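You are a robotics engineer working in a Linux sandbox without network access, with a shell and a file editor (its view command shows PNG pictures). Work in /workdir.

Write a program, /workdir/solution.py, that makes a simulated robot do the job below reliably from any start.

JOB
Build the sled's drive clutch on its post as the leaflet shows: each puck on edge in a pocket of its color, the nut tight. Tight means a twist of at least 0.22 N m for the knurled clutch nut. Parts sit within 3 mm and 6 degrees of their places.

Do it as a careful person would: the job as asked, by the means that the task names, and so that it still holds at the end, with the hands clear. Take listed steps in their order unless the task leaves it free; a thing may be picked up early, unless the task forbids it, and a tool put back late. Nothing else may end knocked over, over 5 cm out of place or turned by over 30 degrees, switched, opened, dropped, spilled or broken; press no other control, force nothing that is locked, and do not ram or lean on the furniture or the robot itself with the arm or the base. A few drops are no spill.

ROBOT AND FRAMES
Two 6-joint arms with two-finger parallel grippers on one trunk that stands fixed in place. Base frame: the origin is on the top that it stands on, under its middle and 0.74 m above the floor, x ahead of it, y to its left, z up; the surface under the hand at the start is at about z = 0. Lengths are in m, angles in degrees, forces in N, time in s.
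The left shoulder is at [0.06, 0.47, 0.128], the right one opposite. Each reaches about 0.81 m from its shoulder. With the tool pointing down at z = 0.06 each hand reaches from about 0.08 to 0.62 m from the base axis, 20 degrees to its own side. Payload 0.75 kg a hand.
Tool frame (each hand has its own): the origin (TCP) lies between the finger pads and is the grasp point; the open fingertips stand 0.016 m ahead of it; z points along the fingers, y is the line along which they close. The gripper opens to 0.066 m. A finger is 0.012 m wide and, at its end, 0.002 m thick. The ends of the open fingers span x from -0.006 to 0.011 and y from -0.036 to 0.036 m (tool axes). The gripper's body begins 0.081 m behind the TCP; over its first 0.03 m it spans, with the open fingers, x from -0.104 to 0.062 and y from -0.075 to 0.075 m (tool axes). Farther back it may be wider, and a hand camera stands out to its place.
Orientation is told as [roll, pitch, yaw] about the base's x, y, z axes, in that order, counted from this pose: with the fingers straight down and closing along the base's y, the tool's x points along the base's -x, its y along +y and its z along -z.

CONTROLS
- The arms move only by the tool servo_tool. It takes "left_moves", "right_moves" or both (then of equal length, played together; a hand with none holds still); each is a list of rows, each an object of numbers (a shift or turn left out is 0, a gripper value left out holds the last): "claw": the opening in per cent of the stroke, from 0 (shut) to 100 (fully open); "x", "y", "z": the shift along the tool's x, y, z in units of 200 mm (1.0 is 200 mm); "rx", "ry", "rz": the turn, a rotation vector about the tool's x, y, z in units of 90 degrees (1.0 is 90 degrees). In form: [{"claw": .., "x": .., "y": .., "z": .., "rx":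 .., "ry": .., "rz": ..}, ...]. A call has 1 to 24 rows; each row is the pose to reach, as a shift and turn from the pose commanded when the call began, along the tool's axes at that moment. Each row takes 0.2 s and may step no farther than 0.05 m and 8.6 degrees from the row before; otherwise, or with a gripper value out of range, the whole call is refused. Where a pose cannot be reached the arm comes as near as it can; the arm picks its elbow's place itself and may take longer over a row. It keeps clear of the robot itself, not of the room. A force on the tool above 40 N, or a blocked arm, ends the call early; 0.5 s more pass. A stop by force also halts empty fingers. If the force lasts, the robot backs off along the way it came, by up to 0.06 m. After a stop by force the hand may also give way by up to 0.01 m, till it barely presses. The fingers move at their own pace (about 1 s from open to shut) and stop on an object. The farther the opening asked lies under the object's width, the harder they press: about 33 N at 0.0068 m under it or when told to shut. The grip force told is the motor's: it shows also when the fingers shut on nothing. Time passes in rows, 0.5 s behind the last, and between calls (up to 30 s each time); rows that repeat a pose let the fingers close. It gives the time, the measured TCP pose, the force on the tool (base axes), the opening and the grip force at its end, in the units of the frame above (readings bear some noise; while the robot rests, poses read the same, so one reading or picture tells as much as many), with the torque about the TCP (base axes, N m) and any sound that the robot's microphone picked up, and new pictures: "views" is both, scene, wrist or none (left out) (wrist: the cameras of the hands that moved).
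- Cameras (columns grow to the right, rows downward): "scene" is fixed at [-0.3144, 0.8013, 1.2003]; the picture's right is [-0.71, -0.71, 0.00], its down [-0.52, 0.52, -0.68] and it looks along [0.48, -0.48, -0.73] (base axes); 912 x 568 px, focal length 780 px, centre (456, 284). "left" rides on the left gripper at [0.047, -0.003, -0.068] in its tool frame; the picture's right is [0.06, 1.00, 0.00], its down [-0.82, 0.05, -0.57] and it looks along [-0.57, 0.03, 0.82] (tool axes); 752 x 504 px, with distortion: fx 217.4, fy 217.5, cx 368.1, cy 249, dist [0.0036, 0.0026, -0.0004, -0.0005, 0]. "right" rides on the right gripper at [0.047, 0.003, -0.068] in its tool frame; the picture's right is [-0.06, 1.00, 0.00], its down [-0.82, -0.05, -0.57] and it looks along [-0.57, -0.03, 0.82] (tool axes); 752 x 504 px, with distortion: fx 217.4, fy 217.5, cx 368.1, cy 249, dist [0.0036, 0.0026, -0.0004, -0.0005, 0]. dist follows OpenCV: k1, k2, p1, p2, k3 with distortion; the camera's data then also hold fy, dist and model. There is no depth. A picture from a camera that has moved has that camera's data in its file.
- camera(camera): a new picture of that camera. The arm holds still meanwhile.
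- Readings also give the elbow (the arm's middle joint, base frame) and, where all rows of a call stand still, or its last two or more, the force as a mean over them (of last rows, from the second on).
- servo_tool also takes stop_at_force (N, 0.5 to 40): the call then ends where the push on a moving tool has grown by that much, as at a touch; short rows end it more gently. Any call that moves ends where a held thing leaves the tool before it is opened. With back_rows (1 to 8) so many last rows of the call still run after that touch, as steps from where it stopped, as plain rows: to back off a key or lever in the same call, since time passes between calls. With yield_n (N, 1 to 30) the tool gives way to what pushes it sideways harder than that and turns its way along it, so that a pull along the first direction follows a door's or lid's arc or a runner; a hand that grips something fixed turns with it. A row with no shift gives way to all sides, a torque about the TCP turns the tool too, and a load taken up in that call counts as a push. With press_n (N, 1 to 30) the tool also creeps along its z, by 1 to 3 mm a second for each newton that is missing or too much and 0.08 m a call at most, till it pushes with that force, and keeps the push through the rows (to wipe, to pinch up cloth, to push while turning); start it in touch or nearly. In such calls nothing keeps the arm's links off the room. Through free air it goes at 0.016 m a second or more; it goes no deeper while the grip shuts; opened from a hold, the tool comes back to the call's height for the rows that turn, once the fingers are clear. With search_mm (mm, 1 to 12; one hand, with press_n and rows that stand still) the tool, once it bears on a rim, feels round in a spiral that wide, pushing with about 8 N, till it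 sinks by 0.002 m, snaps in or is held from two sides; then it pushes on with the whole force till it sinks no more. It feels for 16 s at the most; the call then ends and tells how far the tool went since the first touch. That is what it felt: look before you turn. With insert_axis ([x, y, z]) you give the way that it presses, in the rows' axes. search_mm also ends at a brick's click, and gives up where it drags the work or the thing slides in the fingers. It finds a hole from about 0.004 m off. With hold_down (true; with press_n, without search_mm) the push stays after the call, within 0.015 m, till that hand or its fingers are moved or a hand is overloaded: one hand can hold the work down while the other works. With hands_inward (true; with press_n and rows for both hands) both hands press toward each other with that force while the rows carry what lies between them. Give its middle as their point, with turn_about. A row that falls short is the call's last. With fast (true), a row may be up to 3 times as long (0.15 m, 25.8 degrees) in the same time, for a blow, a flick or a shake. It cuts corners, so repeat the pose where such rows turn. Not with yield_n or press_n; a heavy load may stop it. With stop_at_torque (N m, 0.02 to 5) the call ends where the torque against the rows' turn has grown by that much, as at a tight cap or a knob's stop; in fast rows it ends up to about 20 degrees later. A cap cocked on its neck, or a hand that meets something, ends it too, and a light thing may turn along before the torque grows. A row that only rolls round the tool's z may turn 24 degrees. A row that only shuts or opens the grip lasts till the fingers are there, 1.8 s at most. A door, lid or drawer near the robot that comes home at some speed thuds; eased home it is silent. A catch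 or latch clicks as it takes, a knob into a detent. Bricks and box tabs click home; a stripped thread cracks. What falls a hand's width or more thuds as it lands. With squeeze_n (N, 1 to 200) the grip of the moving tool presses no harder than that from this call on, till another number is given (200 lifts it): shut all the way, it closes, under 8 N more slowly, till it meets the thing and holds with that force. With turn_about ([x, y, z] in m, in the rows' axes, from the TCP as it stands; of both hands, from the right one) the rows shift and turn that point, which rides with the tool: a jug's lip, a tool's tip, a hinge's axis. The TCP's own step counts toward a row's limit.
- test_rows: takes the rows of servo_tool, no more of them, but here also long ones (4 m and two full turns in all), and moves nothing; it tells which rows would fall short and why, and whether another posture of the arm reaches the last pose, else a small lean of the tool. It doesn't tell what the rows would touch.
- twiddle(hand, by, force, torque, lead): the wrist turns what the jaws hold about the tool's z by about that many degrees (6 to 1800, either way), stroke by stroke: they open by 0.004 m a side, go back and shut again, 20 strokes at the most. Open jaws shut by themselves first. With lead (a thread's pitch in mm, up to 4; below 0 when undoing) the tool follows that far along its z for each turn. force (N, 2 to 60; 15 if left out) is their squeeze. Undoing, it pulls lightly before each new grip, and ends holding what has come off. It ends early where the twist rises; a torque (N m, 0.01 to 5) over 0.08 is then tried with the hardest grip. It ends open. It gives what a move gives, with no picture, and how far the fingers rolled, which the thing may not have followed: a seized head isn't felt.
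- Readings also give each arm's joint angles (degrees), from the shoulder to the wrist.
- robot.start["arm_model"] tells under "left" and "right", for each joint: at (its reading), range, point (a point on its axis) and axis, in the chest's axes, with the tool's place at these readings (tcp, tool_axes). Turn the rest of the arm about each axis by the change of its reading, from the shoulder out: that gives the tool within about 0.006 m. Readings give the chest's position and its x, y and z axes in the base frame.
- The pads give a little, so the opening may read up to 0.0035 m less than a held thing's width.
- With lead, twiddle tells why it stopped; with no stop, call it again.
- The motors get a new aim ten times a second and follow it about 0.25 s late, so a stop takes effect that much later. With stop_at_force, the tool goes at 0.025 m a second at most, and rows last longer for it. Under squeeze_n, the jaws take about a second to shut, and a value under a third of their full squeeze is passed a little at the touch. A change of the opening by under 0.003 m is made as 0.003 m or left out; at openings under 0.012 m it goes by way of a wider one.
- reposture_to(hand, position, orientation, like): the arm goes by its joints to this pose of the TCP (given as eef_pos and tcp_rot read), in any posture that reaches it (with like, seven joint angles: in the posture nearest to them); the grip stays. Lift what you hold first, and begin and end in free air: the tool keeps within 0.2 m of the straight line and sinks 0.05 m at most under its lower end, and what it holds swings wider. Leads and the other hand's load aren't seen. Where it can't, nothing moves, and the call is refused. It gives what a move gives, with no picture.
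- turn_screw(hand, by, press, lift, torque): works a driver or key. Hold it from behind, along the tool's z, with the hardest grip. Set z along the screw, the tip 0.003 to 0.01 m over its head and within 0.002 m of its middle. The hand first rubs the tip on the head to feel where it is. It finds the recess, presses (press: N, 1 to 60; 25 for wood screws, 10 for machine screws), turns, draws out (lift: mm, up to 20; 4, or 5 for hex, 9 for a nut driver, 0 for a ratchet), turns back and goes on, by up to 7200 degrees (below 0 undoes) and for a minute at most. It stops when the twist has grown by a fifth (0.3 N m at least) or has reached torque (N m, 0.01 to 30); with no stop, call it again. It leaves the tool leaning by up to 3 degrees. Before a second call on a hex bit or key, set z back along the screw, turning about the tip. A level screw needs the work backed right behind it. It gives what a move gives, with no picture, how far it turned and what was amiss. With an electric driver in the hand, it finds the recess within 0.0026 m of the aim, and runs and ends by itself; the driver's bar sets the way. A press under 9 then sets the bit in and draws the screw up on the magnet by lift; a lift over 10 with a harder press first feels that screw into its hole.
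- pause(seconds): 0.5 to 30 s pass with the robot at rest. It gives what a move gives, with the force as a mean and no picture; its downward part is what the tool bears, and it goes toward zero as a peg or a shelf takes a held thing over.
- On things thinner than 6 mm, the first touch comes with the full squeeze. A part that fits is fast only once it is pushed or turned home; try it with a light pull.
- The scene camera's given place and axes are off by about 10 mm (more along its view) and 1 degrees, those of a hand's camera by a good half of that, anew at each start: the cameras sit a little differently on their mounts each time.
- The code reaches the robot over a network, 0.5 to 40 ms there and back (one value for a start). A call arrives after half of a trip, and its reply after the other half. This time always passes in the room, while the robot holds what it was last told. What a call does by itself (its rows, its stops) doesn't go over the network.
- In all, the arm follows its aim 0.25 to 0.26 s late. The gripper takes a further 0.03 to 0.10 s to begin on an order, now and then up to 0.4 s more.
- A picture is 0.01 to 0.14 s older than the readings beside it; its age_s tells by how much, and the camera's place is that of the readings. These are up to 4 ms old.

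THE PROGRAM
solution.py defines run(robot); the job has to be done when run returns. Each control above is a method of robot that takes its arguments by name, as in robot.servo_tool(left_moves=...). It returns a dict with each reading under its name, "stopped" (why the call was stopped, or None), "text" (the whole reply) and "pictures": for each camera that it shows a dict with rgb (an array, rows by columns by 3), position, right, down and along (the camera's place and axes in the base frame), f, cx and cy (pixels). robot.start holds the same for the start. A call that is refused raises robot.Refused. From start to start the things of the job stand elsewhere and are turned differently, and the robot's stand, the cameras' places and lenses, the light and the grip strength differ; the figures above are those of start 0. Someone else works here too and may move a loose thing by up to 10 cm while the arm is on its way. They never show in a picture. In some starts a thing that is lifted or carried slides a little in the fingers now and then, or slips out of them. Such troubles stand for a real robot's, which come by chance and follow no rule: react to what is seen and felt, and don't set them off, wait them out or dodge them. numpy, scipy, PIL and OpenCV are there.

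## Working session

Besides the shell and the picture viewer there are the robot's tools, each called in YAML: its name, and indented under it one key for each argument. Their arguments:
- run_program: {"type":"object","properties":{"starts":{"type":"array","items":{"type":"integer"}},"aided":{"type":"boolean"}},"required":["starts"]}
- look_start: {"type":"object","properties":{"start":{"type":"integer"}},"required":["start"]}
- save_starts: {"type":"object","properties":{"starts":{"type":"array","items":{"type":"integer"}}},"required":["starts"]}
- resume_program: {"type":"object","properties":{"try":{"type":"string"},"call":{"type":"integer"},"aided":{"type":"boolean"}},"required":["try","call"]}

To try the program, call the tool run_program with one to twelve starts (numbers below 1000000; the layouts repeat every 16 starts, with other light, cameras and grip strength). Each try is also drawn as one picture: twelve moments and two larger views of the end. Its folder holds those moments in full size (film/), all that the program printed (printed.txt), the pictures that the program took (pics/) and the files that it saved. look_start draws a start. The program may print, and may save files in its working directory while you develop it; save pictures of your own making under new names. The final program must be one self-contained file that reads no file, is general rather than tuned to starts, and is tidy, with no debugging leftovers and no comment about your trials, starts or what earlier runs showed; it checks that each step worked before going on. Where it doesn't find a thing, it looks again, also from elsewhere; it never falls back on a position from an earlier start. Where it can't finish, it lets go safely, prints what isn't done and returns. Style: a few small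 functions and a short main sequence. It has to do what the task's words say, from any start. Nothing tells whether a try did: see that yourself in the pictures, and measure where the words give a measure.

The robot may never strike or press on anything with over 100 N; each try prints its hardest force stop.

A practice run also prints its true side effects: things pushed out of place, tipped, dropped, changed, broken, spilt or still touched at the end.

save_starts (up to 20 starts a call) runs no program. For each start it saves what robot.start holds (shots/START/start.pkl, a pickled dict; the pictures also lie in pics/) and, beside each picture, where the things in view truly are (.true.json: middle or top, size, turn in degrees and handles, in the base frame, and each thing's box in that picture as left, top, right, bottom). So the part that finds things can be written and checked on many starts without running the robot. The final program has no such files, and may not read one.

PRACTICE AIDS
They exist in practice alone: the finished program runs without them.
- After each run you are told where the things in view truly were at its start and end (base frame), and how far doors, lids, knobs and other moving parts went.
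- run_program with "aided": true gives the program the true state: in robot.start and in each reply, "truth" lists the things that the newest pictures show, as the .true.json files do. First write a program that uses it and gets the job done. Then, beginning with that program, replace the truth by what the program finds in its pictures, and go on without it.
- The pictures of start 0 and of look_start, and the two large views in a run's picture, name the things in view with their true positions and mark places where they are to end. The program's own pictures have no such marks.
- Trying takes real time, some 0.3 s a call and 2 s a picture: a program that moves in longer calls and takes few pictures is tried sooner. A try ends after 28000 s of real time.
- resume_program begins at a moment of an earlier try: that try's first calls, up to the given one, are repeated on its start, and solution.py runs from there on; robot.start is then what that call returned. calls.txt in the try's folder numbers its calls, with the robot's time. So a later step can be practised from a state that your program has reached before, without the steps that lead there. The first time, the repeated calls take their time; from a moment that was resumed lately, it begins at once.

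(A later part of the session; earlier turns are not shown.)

run_program:
  starts: [98,100,106,107,109,110,2050,2053]
  aided: true

```text
start 98: the program ran to its end; ended at 1744 s after 799 calls; force stops 0; side effects: none; picture: runs/039_start98/film.png
truly, at the start (base frame, m): bronze bushing middle [0.15, 0.157, 0.011], turned -39.0 degrees; white thrust washer middle [0.465, -0.005, 0.016], turned -90.0 degrees; sliding sheave middle [0.327, 0.397, 0.026], turned -27.0 degrees; black spring seat middle [0.465, -0.08, 0.016], turned -90.0 degrees; black spring seat middle [0.465, -0.155, 0.016], turned -90.0 degrees; yellow clutch spring middle [0.173, 0.045, 0.012], turned 29.0 degrees; red clutch puck middle [0.255, -0.005, 0.019], turned -180.0 degrees; blue clutch puck middle [0.255, -0.101, 0.019], turned -180.0 degrees; red clutch puck middle [0.255, -0.053, 0.019], turned -180.0 degrees; blue clutch puck middle [0.255, -0.197, 0.019], turned -180.0 degrees; red clutch puck middle [0.255, -0.149, 0.019], turned -180.0 degrees; blue clutch puck middle [0.255, -0.245, 0.019], turned -180.0 degrees; stepped steel collar middle [0.381, -0.052, 0.009], turned -8.0 degrees; clutch cover middle [0.531, 0.518, 0.008], turned 83.0 degrees; steel clutch washer middle [0.464, -0.236, 0.016], turned -92.0 degrees; knurled clutch nut middle [0.165, -0.07, 0.008], turned -51.0 degrees
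truly, at the end (base frame, m): bronze bushing middle [0.3, 0.13, 0.047], turned -23.0 degrees; sliding sheave middle [0.299, 0.13, 0.088], turned -84.0 degrees; clutch cover middle [0.3, 0.13, 0.124], turned 4.0 degrees; steel clutch washer middle [0.299, 0.13, 0.134], turned -162.0 degrees; knurled clutch nut middle [0.3, 0.13, 0.144], turned -68.0 degrees; cracked wheel middle [0.4, -0.47, 0.022], turned -90.0 degrees; wheel middle [0.3, -0.73, 0.17], turned -90.0 degrees; axle spacer middle [0.3, -0.73, 0.137], turned -90.0 degrees; wheel middle [0.3, -0.73, 0.104], turned -90.0 degrees; axle spacer middle [0.3, -0.73, 0.071], turned -90.0 degrees; wheel middle [0.3, -0.73, 0.038], turned -90.0 degrees; axle leaflet middle [0.614, -0.56, 0.133], turned -90.0 degrees
The clutch is built and its nut is tight.
cpu 94 calls 799 time 1744 checkpoint [16]

start 100: the program ran to its end; ended at 1661 s after 768 calls; force stops 0; side effects: none; picture: runs/039_start100/film.png
truly, at the start (base frame, m): bronze bushing middle [0.219, 0.25, 0.011], turned -119.0 degrees; white thrust washer middle [0.465, -0.005, 0.016], turned -90.0 degrees; sliding sheave middle [0.336, 0.415, 0.026], turned -9.0 degrees; black spring seat middle [0.462, -0.077, 0.016], turned -88.0 degrees; black spring seat middle [0.46, -0.147, 0.016], turned -89.0 degrees; yellow clutch spring middle [0.414, 0.232, 0.012], turned -19.0 degrees; red clutch puck middle [0.255, -0.005, 0.019], turned -180.0 degrees; blue clutch puck middle [0.255, -0.101, 0.019], turned -180.0 degrees; red clutch puck middle [0.255, -0.053, 0.019], turned -180.0 degrees; blue clutch puck middle [0.255, -0.197, 0.019], turned -180.0 degrees; red clutch puck middle [0.255, -0.149, 0.019], turned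 -180.0 degrees; blue clutch puck middle [0.255, -0.245, 0.019], turned -180.0 degrees; stepped steel collar middle [0.121, 0.074, 0.009], turned -50.0 degrees; clutch cover middle [0.565, 0.483, 0.008], turned 68.0 degrees; steel clutch washer middle [0.465, -0.225, 0.016], turned -90.0 degrees; knurled clutch nut middle [0.148, -0.278, 0.008], turned 64.0 degrees
truly, at the end (base frame, m): sliding sheave middle [0.299, 0.13, 0.088], turned -78.0 degrees; clutch cover middle [0.3, 0.13, 0.124], turned -6.0 degrees; steel clutch washer middle [0.301, 0.13, 0.134], turned -130.0 degrees; knurled clutch nut middle [0.3, 0.13, 0.144], turned -107.0 degrees; cracked wheel middle [0.4, -0.47, 0.022], turned -90.0 degrees; wheel middle [0.3, -0.73, 0.17], turned -90.0 degrees; wheel middle [0.3, -0.73, 0.104], turned -90.0 degrees; wheel middle [0.3, -0.73, 0.038], turned -90.0 degrees; axle leaflet middle [0.614, -0.56, 0.133], turned -90.0 degrees
Mishap: the black spring seat isn't where it was
The clutch is built and its nut is tight.
cpu 83 calls 768 time 1661 checkpoint [16]

start 106: the program ran to its end; ended at 1557 s after 740 calls; force stops 0; side effects: none; picture: runs/039_start106/film.png
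truly, at the start (base frame, m): bronze bushing middle [0.198, 0.333, 0.011], turned -23.0 degrees; white thrust washer middle [0.465, 0.045, 0.016], turned -90.0 degrees; sliding sheave middle [0.305, 0.494, 0.026], turned -166.0 degrees; black spring seat middle [0.465, -0.03, 0.016], turned -90.0 degrees; black spring seat middle [0.465, -0.105, 0.016], turned -90.0 degrees; yellow clutch spring middle [0.267, 0.343, 0.012], turned -87.0 degrees; red clutch puck middle [0.255, 0.045, 0.019], turned -180.0 degrees; blue clutch puck middle [0.255, -0.051, 0.019], turned -180.0 degrees; red clutch puck middle [0.255, -0.003, 0.019], turned -180.0 degrees; blue clutch puck middle [0.255, -0.147, 0.019], turned -180.0 degrees; red clutch puck middle [0.255, -0.099, 0.019], turned -180.0 degrees; blue clutch puck middle [0.255, -0.195, 0.019], turned -180.0 degrees; stepped steel collar middle [0.164, 0.236, 0.009], turned -19.0 degrees; clutch cover middle [0.535, 0.545, 0.008], turned -180.0 degrees; steel clutch washer middle [0.465, -0.175, 0.016], turned -90.0 degrees; knurled clutch nut middle [0.439, 0.327, 0.008], turned 165.0 degrees
truly, at the end (base frame, m): bronze bushing middle [0.3, 0.18, 0.047], turned -36.0 degrees; sliding sheave middle [0.3, 0.179, 0.088], turned 117.0 degrees; clutch cover middle [0.3, 0.18, 0.124], turned 98.0 degrees; steel clutch washer middle [0.3, 0.179, 0.134], turned -151.0 degrees; knurled clutch nut middle [0.3, 0.18, 0.144], turned 17.0 degrees; wheel middle [0.3, -0.68, 0.17], turned -90.0 degrees; cracked wheel middle [0.4, -0.42, 0.022], turned -90.0 degrees; wheel middle [0.3, -0.68, 0.104], turned -90.0 degrees; wheel middle [0.3, -0.68, 0.038], turned -90.0 degrees; axle leaflet middle [0.614, -0.51, 0.133], turned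 -90.0 degrees
Mishap: the red puck isn't between the fingers
The clutch is built and its nut is tight.
cpu 80 calls 740 time 1557 checkpoint [16]

start 107: the program ran to its end; ended at 1671 s after 807 calls; force stops 0; side effects: none; picture: runs/039_start107/film.png
truly, at the start (base frame, m): bronze bushing middle [0.314, 0.055, 0.011], turned 85.0 degrees; white thrust washer middle [0.415, -0.005, 0.016], turned -90.0 degrees; sliding sheave middle [0.198, 0.291, 0.026], turned 1.0 degrees; black spring seat middle [0.419, -0.071, 0.016], turned -87.0 degrees; black spring seat middle [0.415, -0.155, 0.016], turned -90.0 degrees; yellow clutch spring middle [0.392, 0.163, 0.012], turned -136.0 degrees; red clutch puck middle [0.205, -0.005, 0.019], turned -180.0 degrees; blue clutch puck middle [0.205, -0.101, 0.019], turned -180.0 degrees; red clutch puck middle [0.205, -0.053, 0.019], turned -180.0 degrees; blue clutch puck middle [0.205, -0.197, 0.019], turned -180.0 degrees; red clutch puck middle [0.205, -0.149, 0.019], turned -180.0 degrees; blue clutch puck middle [0.205, -0.245, 0.019], turned -180.0 degrees; stepped steel collar middle [0.132, 0.052, 0.009], turned -121.0 degrees; clutch cover middle [0.373, 0.503, 0.008], turned 116.0 degrees; steel clutch washer middle [0.415, -0.225, 0.016], turned -90.0 degrees; knurled clutch nut middle [0.317, -0.25, 0.008], turned 126.0 degrees
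truly, at the end (base frame, m): sliding sheave middle [0.25, 0.131, 0.088], turned -30.0 degrees; clutch cover middle [0.25, 0.129, 0.124], turned 24.0 degrees; steel clutch washer middle [0.25, 0.129, 0.134], turned 165.0 degrees; knurled clutch nut middle [0.25, 0.13, 0.144], turned 14.0 degrees; cracked wheel middle [0.35, -0.47, 0.022], turned -90.0 degrees; wheel middle [0.25, -0.73, 0.17], turned -90.0 degrees; axle spacer middle [0.25, -0.73, 0.137], turned -90.0 degrees; wheel middle [0.25, -0.73, 0.104], turned -90.0 degrees; axle spacer middle [0.25, -0.73, 0.071], turned -90.0 degrees; axle leaflet middle [0.564, -0.56, 0.133], turned -90.0 degrees; wheel middle [0.25, -0.73, 0.038], turned -90.0 degrees
Mishap: the steel washer has caught on the post
Mishap: the steel washer has caught on the post
The clutch is built and its nut is tight.
cpu 85 calls 807 time 1671 checkpoint [16]

start 109: the program ran to its end; ended at 1648 s after 715 calls; force stops 1, the hardest at 40 N; side effects: none; picture: runs/039_start109/film.png
truly, at the start (base frame, m): bronze bushing middle [0.126, 0.075, 0.011], turned -78.0 degrees; white thrust washer middle [0.464, -0.104, 0.016], turned -92.0 degrees; sliding sheave middle [0.133, 0.273, 0.026], turned 66.0 degrees; black spring seat middle [0.465, -0.18, 0.016], turned -90.0 degrees; black spring seat middle [0.465, -0.255, 0.016], turned -90.0 degrees; yellow clutch spring middle [0.404, -0.018, 0.012], turned 116.0 degrees; red clutch puck middle [0.255, -0.105, 0.019], turned -180.0 degrees; blue clutch puck middle [0.255, -0.201, 0.019], turned -180.0 degrees; red clutch puck middle [0.255, -0.153, 0.019], turned -180.0 degrees; blue clutch puck middle [0.255, -0.297, 0.019], turned -180.0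 degrees; red clutch puck middle [0.255, -0.249, 0.019], turned -180.0 degrees; blue clutch puck middle [0.255, -0.345, 0.019], turned -180.0 degrees; stepped steel collar middle [0.326, -0.418, 0.009], turned -18.0 degrees; clutch cover middle [0.434, 0.327, 0.008], turned -15.0 degrees; steel clutch washer middle [0.465, -0.325, 0.016], turned -90.0 degrees; knurled clutch nut middle [0.383, -0.219, 0.008], turned -126.0 degrees
truly, at the end (base frame, m): bronze bushing middle [0.3, 0.03, 0.047], turned -58.0 degrees; sliding sheave middle [0.301, 0.03, 0.088], turned 56.0 degrees; black spring seat middle [0.3, 0.03, 0.082], turned -27.0 degrees; black spring seat middle [0.301, 0.03, 0.11], turned -140.0 degrees; yellow clutch spring middle [0.302, 0.031, 0.096], turned 127.0 degrees; red clutch puck middle [0.342, 0.051, 0.094], turned 26.0 degrees; blue clutch puck middle [0.304, 0.076, 0.094], turned -91.0 degrees; red clutch puck middle [0.262, 0.056, 0.094], turned 150.0 degrees; blue clutch puck middle [0.259, 0.009, 0.094], turned -154.0 degrees; red clutch puck middle [0.298, -0.015, 0.094], turned 74.0 degrees; blue clutch puck middle [0.255, -0.345, 0.019], turned -180.0 degrees; stepped steel collar middle [0.326, -0.418, 0.009], turned -18.0 degrees; clutch cover middle [0.434, 0.327, 0.008], turned -15.0 degrees; steel clutch washer middle [0.465, -0.325, 0.016], turned -90.0 degrees; knurled clutch nut middle [0.383, -0.219, 0.008], turned -126.0 degrees; cracked wheel middle [0.4, -0.57, 0.022], turned -90.0 degrees
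Mishap: the left arm was stopped in row 7 (left hand): the arm was blocked
Mishap: the left arm was stopped in row 6 (left hand): the arm was blocked
Mishap: the red puck isn't in its place
Mishap: the red puck isn't where it was
Mishap: the red puck has no room around it
Mishap: the red puck isn't where it was
Mishap: the red puck isn't where it was
Mishap: the left arm was stopped in row 23 (left hand): the force on the tool passed its limit at 40 N (the readings are from after the stop)
Mishap: the red puck isn't where it was
Mishap: the red puck isn't between the fingers
Mishap: the red puck isn't where it was
Mishap: the red puck isn't where it was
Mishap: the red puck isn't where it was
Mishap: the red puck isn't where it was
Stopped, because a step went wrong again and again. Not done: red puck, blue puck, stepped collar, clutch cover, steel washer, clutch nut, tightening the nut.
cpu 130 calls 715 time 1648 checkpoint [10]

start 110: the program ran to its end; ended at 1408 s after 654 calls; force stops 0; side effects: none; picture: runs/039_start110/film.png
truly, at the start (base frame, m): bronze bushing middle [0.201, 0.181, 0.011], turned -133.0 degrees; white thrust washer middle [0.514, 0.053, 0.016], turned -88.0 degrees; sliding sheave middle [0.29, 0.498, 0.026], turned 34.0 degrees; black spring seat middle [0.51, -0.028, 0.016], turned -93.0 degrees; black spring seat middle [0.515, -0.105, 0.016], turned -90.0 degrees; yellow clutch spring middle [0.37, 0.287, 0.012], turned -159.0 degrees; red clutch puck middle [0.305, 0.045, 0.019], turned -180.0 degrees; blue clutch puck middle [0.305, -0.051, 0.019], turned -180.0 degrees; red clutch puck middle [0.305, -0.003, 0.019], turned -180.0 degrees; blue clutch puck middle [0.305, -0.147, 0.019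], turned -180.0 degrees; red clutch puck middle [0.305, -0.099, 0.019], turned -180.0 degrees; blue clutch puck middle [0.305, -0.195, 0.019], turned -180.0 degrees; stepped steel collar middle [0.487, 0.284, 0.009], turned 116.0 degrees; clutch cover middle [0.532, 0.471, 0.008], turned -176.0 degrees; steel clutch washer middle [0.515, -0.175, 0.016], turned -90.0 degrees; knurled clutch nut middle [0.276, 0.111, 0.008], turned -95.0 degrees
truly, at the end (base frame, m): sliding sheave middle [0.35, 0.18, 0.088], turned -11.0 degrees; stepped steel collar middle [0.351, 0.18, 0.122], turned 25.0 degrees; clutch cover middle [0.35, 0.18, 0.125], turned 138.0 degrees; steel clutch washer middle [0.078, -0.057, 0.002], turned -113.0 degrees; knurled clutch nut middle [0.276, 0.111, 0.008], turned -95.0 degrees; wheel middle [0.35, -0.68, 0.17], turned -90.0 degrees; wheel middle [0.35, -0.68, 0.104], turned -90.0 degrees; cracked wheel middle [0.45, -0.42, 0.022], turned -90.0 degrees; wheel middle [0.35, -0.68, 0.038], turned -90.0 degrees
Mishap: the steel washer isn't where it was
Mishap: the left arm fell short
Mishap: the left arm fell short
Mishap: the left arm fell short
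Mishap: the left arm fell short
Mishap: the left arm fell short
Mishap: the left arm fell short
Mishap: the left arm fell short
Mishap: the left arm fell short
Mishap: the left arm fell short
Mishap: the left arm fell short
Mishap: the left arm fell short
Stopped, because a step went wrong again and again. Not done: steel washer, clutch nut, tightening the nut.
cpu 80 calls 654 time 1408 checkpoint [14]

start 2050: the program ran to its end; ended at 1697 s after 798 calls; force stops 0; side effects: none; picture: runs/039_start2050/film.png
truly, at the start (base frame, m): bronze bushing middle [0.15, 0.157, 0.011], turned -39.0 degrees; white thrust washer middle [0.465, -0.005, 0.016], turned -90.0 degrees; sliding sheave middle [0.327, 0.397, 0.026], turned -27.0 degrees; black spring seat middle [0.465, -0.08, 0.016], turned -90.0 degrees; black spring seat middle [0.465, -0.155, 0.016], turned -90.0 degrees; yellow clutch spring middle [0.173, 0.045, 0.012], turned 29.0 degrees; red clutch puck middle [0.255, -0.005, 0.019], turned -180.0 degrees; blue clutch puck middle [0.255, -0.101, 0.019], turned -180.0 degrees; red clutch puck middle [0.255, -0.053, 0.019], turned -180.0 degrees; blue clutch puck middle [0.255, -0.197, 0.019], turned -180.0 degrees; red clutch puck middle [0.255, -0.149, 0.019], turned -180.0 degrees; blue clutch puck middle [0.255, -0.245, 0.019], turned -180.0 degrees; stepped steel collar middle [0.381, -0.052, 0.009], turned -8.0 degrees; clutch cover middle [0.532, 0.518, 0.008], turned 83.0 degrees; steel clutch washer middle [0.464, -0.236, 0.016], turned -92.0 degrees; knurled clutch nut middle [0.165, -0.07, 0.008], turned -51.0 degrees
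truly, at the end (base frame, m): sliding sheave middle [0.299, 0.13, 0.088], turned -75.0 degrees; clutch cover middle [0.3, 0.13, 0.124], turned 14.0 degrees; steel clutch washer middle [0.3, 0.13, 0.134], turned -140.0 degrees; knurled clutch nut middle [0.3, 0.13, 0.144], turned -140.0 degrees; cracked wheel middle [0.4, -0.47, 0.022], turned -90.0 degrees; wheel middle [0.3, -0.73, 0.17], turned -90.0 degrees; wheel middle [0.3, -0.73, 0.104], turned -90.0 degrees; wheel middle [0.3, -0.73, 0.038], turned -90.0 degrees; axle leaflet middle [0.614, -0.56, 0.133], turned -90.0 degrees
Mishap: the black spring seat isn't between the fingers
The clutch is built and its nut is tight.
cpu 74 calls 798 time 1697 checkpoint [16]

start 2053: the program ran to its end; ended at 1171 s after 523 calls; force stops 10, the hardest at 65 N; side effects: none; picture: runs/039_start2053/film.png
truly, at the start (base frame, m): bronze bushing middle [0.155, 0.193, 0.011], turned -44.0 degrees; white thrust washer middle [0.465, 0.095, 0.016], turned -90.0 degrees; sliding sheave middle [0.358, 0.525, 0.026], turned -68.0 degrees; black spring seat middle [0.465, 0.02, 0.016], turned -90.0 degrees; black spring seat middle [0.462, -0.058, 0.016], turned -91.0 degrees; yellow clutch spring middle [0.439, 0.226, 0.012], turned 127.0 degrees; red clutch puck middle [0.255, 0.095, 0.019], turned -180.0 degrees; blue clutch puck middle [0.255, -0.001, 0.019], turned -180.0 degrees; red clutch puck middle [0.255, 0.047, 0.019], turned -180.0 degrees; blue clutch puck middle [0.255, -0.097, 0.019], turned -180.0 degrees; red clutch puck middle [0.255, -0.049, 0.019], turned -180.0 degrees; blue clutch puck middle [0.255, -0.145, 0.019], turned -180.0 degrees; stepped steel collar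 middle [0.152, 0.098, 0.009], turned -87.0 degrees; clutch cover middle [0.56, 0.556, 0.008], turned -96.0 degrees; steel clutch washer middle [0.465, -0.125, 0.016], turned -90.0 degrees; knurled clutch nut middle [0.263, -0.219, 0.008], turned 129.0 degrees
truly, at the end (base frame, m): sliding sheave middle [0.299, 0.23, 0.088], turned -124.0 degrees; black spring seat middle [0.299, 0.229, 0.082], turned -177.0 degrees; black spring seat middle [0.3, 0.23, 0.11], turned -167.0 degrees; yellow clutch spring middle [0.3, 0.23, 0.096], turned -124.0 degrees; red clutch puck middle [0.338, 0.205, 0.094], turned 146.0 degrees; blue clutch puck middle [0.297, 0.184, 0.094], turned 86.0 degrees; red clutch puck middle [0.303, 0.276, 0.094], turned 86.0 degrees; blue clutch puck middle [0.34, 0.25, 0.094], turned 26.0 degrees; red clutch puck middle [0.259, 0.21, 0.094], turned -154.0 degrees; blue clutch puck middle [0.262, 0.256, 0.094], turned 146.0 degrees; stepped steel collar middle [0.093, 0.067, 0.009], turned -87.0 degrees; clutch cover middle [0.56, 0.556, 0.008], turned -96.0 degrees; steel clutch washer middle [0.465, -0.125, 0.016], turned -90.0 degrees; knurled clutch nut middle [0.263, -0.219, 0.008], turned 129.0 degrees; wheel middle [0.3, -0.63, 0.17], turned -90.0 degrees; wheel middle [0.3, -0.63, 0.104], turned -90.0 degrees
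Mishap: the blue puck isn't in its place
Mishap: the blue puck isn't where it was
Mishap: the stepped collar isn't where it was
Mishap: the stepped collar isn't where it was
Mishap: the left arm was stopped in row 21 (left hand): the force on the tool passed its limit at 51 N (the readings are from after the stop)
Mishap: the left arm was stopped in row 12 (left hand): the force on the tool passed its limit at 46 N (the readings are from after the stop)
Mishap: the left arm was stopped in row 12 (left hand): the force on the tool passed its limit at 47 N (the readings are from after the stop)
Mishap: the left arm was stopped in row 12 (left hand): the force on the tool passed its limit at 46 N (the readings are from after the stop)
Mishap: the left arm was stopped in row 12 (left hand): the force on the tool passed its limit at 64 N (the readings are from after the stop)
Mishap: the left arm was stopped in row 12 (left hand): the force on the tool passed its limit at 53 N (the readings are from after the stop)
Mishap: the left arm was stopped in row 12 (left hand): the force on the tool passed its limit at 46 N (the readings are from after the stop)
Mishap: the left arm was stopped in row 12 (left hand): the force on the tool passed its limit at 53 N (the readings are from after the stop)
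Mishap: the left arm was stopped in row 12 (left hand): the force on the tool passed its limit at 65 N (the readings are from after the stop)
Mishap: the left arm was stopped in row 12 (left hand): the force on the tool passed its limit at 52 N (the readings are from after the stop)
Stopped, because a step went wrong again and again. Not done: stepped collar, clutch cover, steel washer, clutch nut, tightening the nut.
cpu 125 calls 523 time 1171 checkpoint [12]
```

```bash
cd /workdir; grep -n -m1 -B12 "MISHAP" runs/039_start109/dev.txt | cut -c1-200; sed -n '/===== 10 /,$p' runs/039_start109/dev.txt | grep -v "stack #" | cut -c1-170 | head -75
```

```text
34-  settled [ 0.1 -0.1] z136.0 tilt [-0.1  0.7] call 114
35-  through [-0.3  0.6] z121.8 tilt [ 0.6 -1. ] TRUE [-0.  1.] z120 tilt3
36-  held #26 shift [-0.2  0.2  0.9] turn [ 0.6 -3.2  0. ] m0.64 open 42.1
37-  low [-0.3  0.6] z121.8 tilt [ 0.6 -1. ] call 116
38-  stack #27 [301.5  26.9  -0.2] tilt [ 0.2 -0. ] yaw 0.0 m0.64
39-  seated #27 white thrust washer [-0.6  1.3  0.6] a2 m0.47 TRUE [300  30] z58 tilt0
40-  checkpoint ===== 2 call 121 t 269
41-  seen #28 sliding sheave [135.8 269.5   1.4] tilt 0 m0.73 TRUE [133 273] z0 tilt0
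42-  gripped left [-0.  -0.  34.6] open 37.4 tipz 36.0 lean 0 F23
43-  held #29 shift [-0.2  0.1  0. ] turn [-0.   0.1 -0. ] m0.71 open 37.4
44-  sighted [  9.9 -15.5] z174.8 tilt [-0.1  0.3] TRUE [ 10. -16.] z174 tilt0
45-   !! 133 servo_tool stopped in row 7 (left hand): the arm was blocked; the commanded pose is now the measured one []
46:  MISHAP 133 the left arm was stopped in row 7 (left hand): the arm was blocked
  checkpoint ===== 10 call 533 t 1149
  seen #78 red puck [ 255.1 -252.8   17.3] tilt 89 m0.71 TRUE [ 255 -249] z19 tilt90
  gripped right [-0.8  0.  -0.4] open 14.8 tipz 16.9 lean 0 F23
  aside right [105.    5.   13.4] got [105.4   8.5  11.7] [-0.5 -1.2 -0.3]
  seen #79 red puck [103.1   5.6  15.4] tilt 89 m0.67 TRUE [102   7] z14 tilt90
  gripped left [-0.7  0.   1.7] open 14.8 tipz 16.5 lean 30 F23
  held #80 shift [-0.5  0.3  0.6] turn [-0.6  0.   0.3] m0.62 open 14.8
  sighted [-10.2   1.9] z171.0 tilt [0.4 0.5] TRUE [  7. -35.] z170 tilt90
  sighted [-0.4  0.3] z106.1 tilt [-0.   0.4] TRUE [ 11. -45.] z106 tilt90
  settled [-0.1 -0.4] z109.9 tilt [-0.1  0.3] call 573
  low [ 0.  -0.3] z99.5 tilt [-0.1 -0.1] call 574
  held #82 shift [-0.1  0.8  0. ] turn [-0.3 -0.   0. ] m0.56 open 14.8
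  sighted [-9.2  2.6] z171.7 tilt [0.4 0.8] TRUE [  6. -37.] z170 tilt90
  sighted [ 1.2 -0.2] z109.3 tilt [0.3 0.8] TRUE [ 11. -46.] z109 tilt90
  settled [-0.4 -0.2] z111.5 tilt [0.3 0.9] call 581
  low [-0.7 -0.6] z96.6 tilt [0.3 0.6] call 582
  MISHAP 585 the red puck isn't in its place
  found #84 red puck [401.4  82.   16.4] tilt 75 m0.72 TRUE [333  63] z94 tilt90
  seen #85 red puck [379.2  56.1  17.8] tilt 76 m0.00 TRUE [333  63] z94 tilt90
  MISHAP 599 the red puck isn't where it was
  found #86 red puck [377.2  59.4  16. ] tilt 75 m0.50 TRUE [333  63] z94 tilt90
  MISHAP 606 the red puck has no room around it
  found #87 red puck [351.9 -66.8  16. ] tilt 38 m0.52 TRUE [312 -14] z94 tilt90
  seen #88 red puck [351.9 -66.8  16. ] tilt 38 m0.00 TRUE [312 -14] z94 tilt90
  MISHAP 616 the red puck isn't where it was
  found #90 red puck [410.8 127.   16.4] tilt 75 m0.54 TRUE [333  63] z94 tilt90
  seen #91 red puck [410.8 127.   16.4] tilt 75 m0.00 TRUE [333  63] z94 tilt90
  MISHAP 629 the red puck isn't where it was
  found #94 red puck [389.   55.   12.5] tilt 33 m0.52 TRUE [333  63] z94 tilt90
   !! 641 servo_tool stopped in row 23 (left hand): the force on the tool passed its limit at 40 N (the readings are from after the []
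  MISHAP 641 the left arm was stopped in row 23 (left hand): the force on the tool passed its limit at 40 N (the readings are from after the stop)
  seen #95 red puck [389.   55.   12.5] tilt 33 m0.00 TRUE [345  38] z94 tilt90
  MISHAP 647 the red puck isn't where it was
  caught #97 [309.4  38.7 149.6] tilt 48 m0.30 merit 0.30
  caught #97 [263.2  49.7 105.8] tilt 37 m0.65 merit 0.65
  new [263.2  49.7 105.8] now 0.62 before 0.17
  found #97 red puck [263.2  49.7 105.8] tilt 37 m0.65 TRUE [264  58] z94 tilt90
  seen #98 red puck [261.6  52.8 103.2] tilt 23 m0.51 TRUE [264  58] z94 tilt90
  MISHAP 662 the red puck isn't between the fingers
  found #99 red puck [352.6 -51.3  12.3] tilt 34 m0.56 TRUE [298 -15] z94 tilt90
  seen #100 red puck [324.2 -39.   13.9] tilt 38 m0.02 TRUE [298 -15] z94 tilt90
  MISHAP 673 the red puck isn't where it was
  found #101 red puck [398.9  93.8  15.3] tilt 65 m0.58 TRUE [342  51] z94 tilt90
  seen #102 red puck [398.9  93.8  15.3] tilt 65 m0.00 TRUE [342  51] z94 tilt90
  MISHAP 685 the red puck isn't where it was
  found #105 red puck [404.   37.7  15.5] tilt 37 m0.55 TRUE [342  51] z94 tilt90
  seen #106 red puck [404.   37.7  15.5] tilt 37 m0.00 TRUE [342  51] z94 tilt90
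  MISHAP 699 the red puck isn't where it was
  found #107 red puck [379.2  63.8  14.8] tilt 91 m0.52 TRUE [342  51] z94 tilt90
  seen #108 red puck [379.2  63.8  14.8] tilt 91 m0.00 TRUE [342  51] z94 tilt90
  MISHAP 709 the red puck isn't where it was
```

```bash
cd /workdir; sed -n '/===== 14 /,$p' runs/039_start110/dev.txt | cut -c1-260 | head -14; echo; grep -B8 -A14 -m1 "MISHAP" runs/039_start2053/dev.txt | cut -c1-170;  sed -n '/===== 12 /,$p' runs/039_start2053/dev.txt | cut -c1-200 | head -16; grep -B3 -A3 MISHAP runs/039_start106/dev.txt runs/039_start2050/dev.txt -h | cut -c1-150
```

```text
  checkpoint ===== 14 call 494 t 1075
  seen #89 steel washer [ 516.8 -177.7   19.4] tilt 0 m0.65 TRUE [ 515 -175] z14 tilt0
  gripped right [1.7 0.  0.1] open 42.8 tipz 19.5 lean 0 F20
  aside right [120.   5.   0.] got [120.4   6.    4.8] [-0.5 -3.  -2.2]
  seen #90 steel washer [105.6  26.3  -1.2] tilt 1 m0.03 TRUE [ 78 -57] z0 tilt0
  MISHAP 517 the steel washer isn't where it was
  found #91 steel washer [ 70.6 -61.1   5.2] tilt 0 m0.83 TRUE [ 78 -57] z0 tilt0
  seen #92 steel washer [ 69.8 -62.4   1.9] tilt 0 m0.73 TRUE [ 78 -57] z0 tilt0
   !! 529 servo_tool None ["left hand out of reach, approached as far as the arm can: row 1 (row 1: the arm would meet the robot's body; short by 0.005 m and 0.0 degrees)"]
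  MISHAP 529 the left arm fell short
  seen #93 steel washer [ 69.6 -62.4   2.1] tilt 0 m0.70 TRUE [ 78 -57] z0 tilt0
   !! 541 servo_tool None ["left hand out of reach, approached as far as the arm can: row 1 (row 1: the arm would meet the robot's body; short by 0.005 m and 0.0 degrees)"]
  MISHAP 541 the left arm fell short
  seen #94 steel washer [ 69.8 -62.4   1.9] tilt 1 m0.74 TRUE [ 78 -57] z0 tilt0

  settled [-0.1 -0.3] z111.3 tilt [-0.7  2.4] call 305
  low [ 0.  -1.2] z97.0 tilt [-0.8  4.5] call 306
  stack #58 [293.1 226.4  -0.1] tilt [0.1 0.1] yaw -38.4 m0.59
  seated #58 blue puck [-0.   0.3 -0. ] a6 m0.25 TRUE [342 249] z96 tilt103
  stack #59 [293.7 226.2   0.2] tilt [0.2 0.2] yaw -38.4 m0.60
  seated #59 blue puck [1.1 1.4 0.1] a4 m0.39 TRUE [342 249] z96 tilt103
  stack #60 [293.  227.1   0. ] tilt [0.2 0.3] yaw -38.6 m0.62
  seated #60 blue puck [-0.3 -1.1 -0. ] a4 m0.32 TRUE [342 249] z96 tilt103
  MISHAP 315 the blue puck isn't in its place
  stack #61 [293.6 226.9  -0.2] tilt [0.1 0.1] yaw -38.5 m0.58
  seated #61 blue puck [-0.   1.4  0.1] a9 m0.29 TRUE [342 249] z96 tilt103
  stack #62 [293.5 226.2  -0.1] tilt [0.2 0.2] yaw -38.4 m0.62
  seated #62 blue puck [1.1 1.5 0.1] a4 m0.40 TRUE [342 249] z96 tilt103
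  checkpoint ===== 8 call 323 t 680
  seen #63 red puck [249.2  44.   18.6] tilt 91 m0.68 TRUE [255  47] z19 tilt90
  gripped left [ 1.1  0.  -0.2] open 15.0 tipz 18.4 lean 0 F32
  held #64 shift [-0.4 -0.1 -0.6] turn [-0.6 -0.3  0.4] m0.60 open 15.0
  stack #64 [294.  225.8   0.2] tilt [0.2 0.3] yaw -38.6 m0.54
  sighted [ 0.2 -2.5] z174.7 tilt [0.3 0.6] TRUE [ 4. 46.] z174 tilt90
  stack #65 [294.4 225.9   0.2] tilt [ 0.  -0.1] yaw -38.1 m0.49
  sighted [ 1.9 -1.5] z112.0 tilt [0.7 1. ] TRUE [ 5. 48.] z111 tilt90
  settled [-0.5  0.2] z111.7 tilt [0.9 0.4] call 338
  low [ 0.1 -0.4] z94.3 tilt [0.8 2.9] call 339
  checkpoint ===== 12 call 446 t 948
  seen #83 stepped collar [127.7 110.3  23.6] tilt 157 m0.07 TRUE [93 67] z0 tilt0
  MISHAP 449 the stepped collar isn't where it was
  found #84 stepped collar [402.  284.4  12.9] tilt 158 m0.53 TRUE [93 67] z0 tilt0
  seen #85 stepped collar [387.1 262.5  23.1] tilt 64 m0.16 TRUE [93 67] z0 tilt0
  MISHAP 459 the stepped collar isn't where it was
  found #88 stepped collar [363.8 171.3  11.2] tilt 154 m0.50 TRUE [93 67] z0 tilt0
   !! 472 servo_tool stopped in row 21 (left hand): the force on the tool passed its limit at 51 N (the readings are from after the []
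  MISHAP 472 the left arm was stopped in row 21 (left hand): the force on the tool passed its limit at 51 N (the readings are from after the stop)
   !! 477 servo_tool stopped in row 12 (left hand): the force on the tool passed its limit at 46 N (the readings are from after the []
  MISHAP 477 the left arm was stopped in row 12 (left hand): the force on the tool passed its limit at 46 N (the readings are from after the stop)
   !! 482 servo_tool stopped in row 12 (left hand): the force on the tool passed its limit at 47 N (the readings are from after the []
  MISHAP 482 the left arm was stopped in row 12 (left hand): the force on the tool passed its limit at 47 N (the readings are from after the stop)
   !! 487 servo_tool stopped in row 12 (left hand): the force on the tool passed its limit at 46 N (the readings are from after the []
  MISHAP 487 the left arm was stopped in row 12 (left hand): the force on the tool passed its limit at 46 N (the readings are from after the stop)
   !! 492 servo_tool stopped in row 12 (left hand): the force on the tool passed its limit at 64 N (the readings are from after the []
  seated #67 blue puck [-1.6  0.  -0.5] a1 m0.58 TRUE [256 192] z94 tilt90
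  checkpoint ===== 10 call 373 t 794
  seen #68 red puck [ 259.1 -110.9   17.3] tilt 61 m0.50 TRUE [255 -99] z19 tilt90
  MISHAP 380 the red puck isn't between the fingers
  found #69 red puck [ 261.4 -101.    17.7] tilt 89 m0.60 TRUE [255 -99] z19 tilt90
  seen #70 red puck [ 261.5 -100.9   17.4] tilt 89 m0.63 TRUE [255 -99] z19 tilt90
  gripped left [-1.6  0.  -3.1] open 14.9 tipz 14.0 lean 30 F26
--
  seated #33 sliding sheave [-0.1  0.  -0. ] a0 m0.80 TRUE [300 129] z62 tilt0
  checkpoint ===== 3 call 153 t 332
  seen #34 black spring seat [464.8 -85.1  14.1] tilt 1 m0.61 TRUE [465 -80] z14 tilt0
  MISHAP 160 the black spring seat isn't between the fingers
  found #35 black spring seat [468.9 -87.   15.8] tilt 0 m0.63 TRUE [465 -80] z14 tilt0
  seen #36 black spring seat [465.  -85.   13.6] tilt 0 m0.62 TRUE [465 -80] z14 tilt0
  gripped left [-3.7 -0.  -7.2] open 51.9 tipz 5.5 lean 30 F32
```

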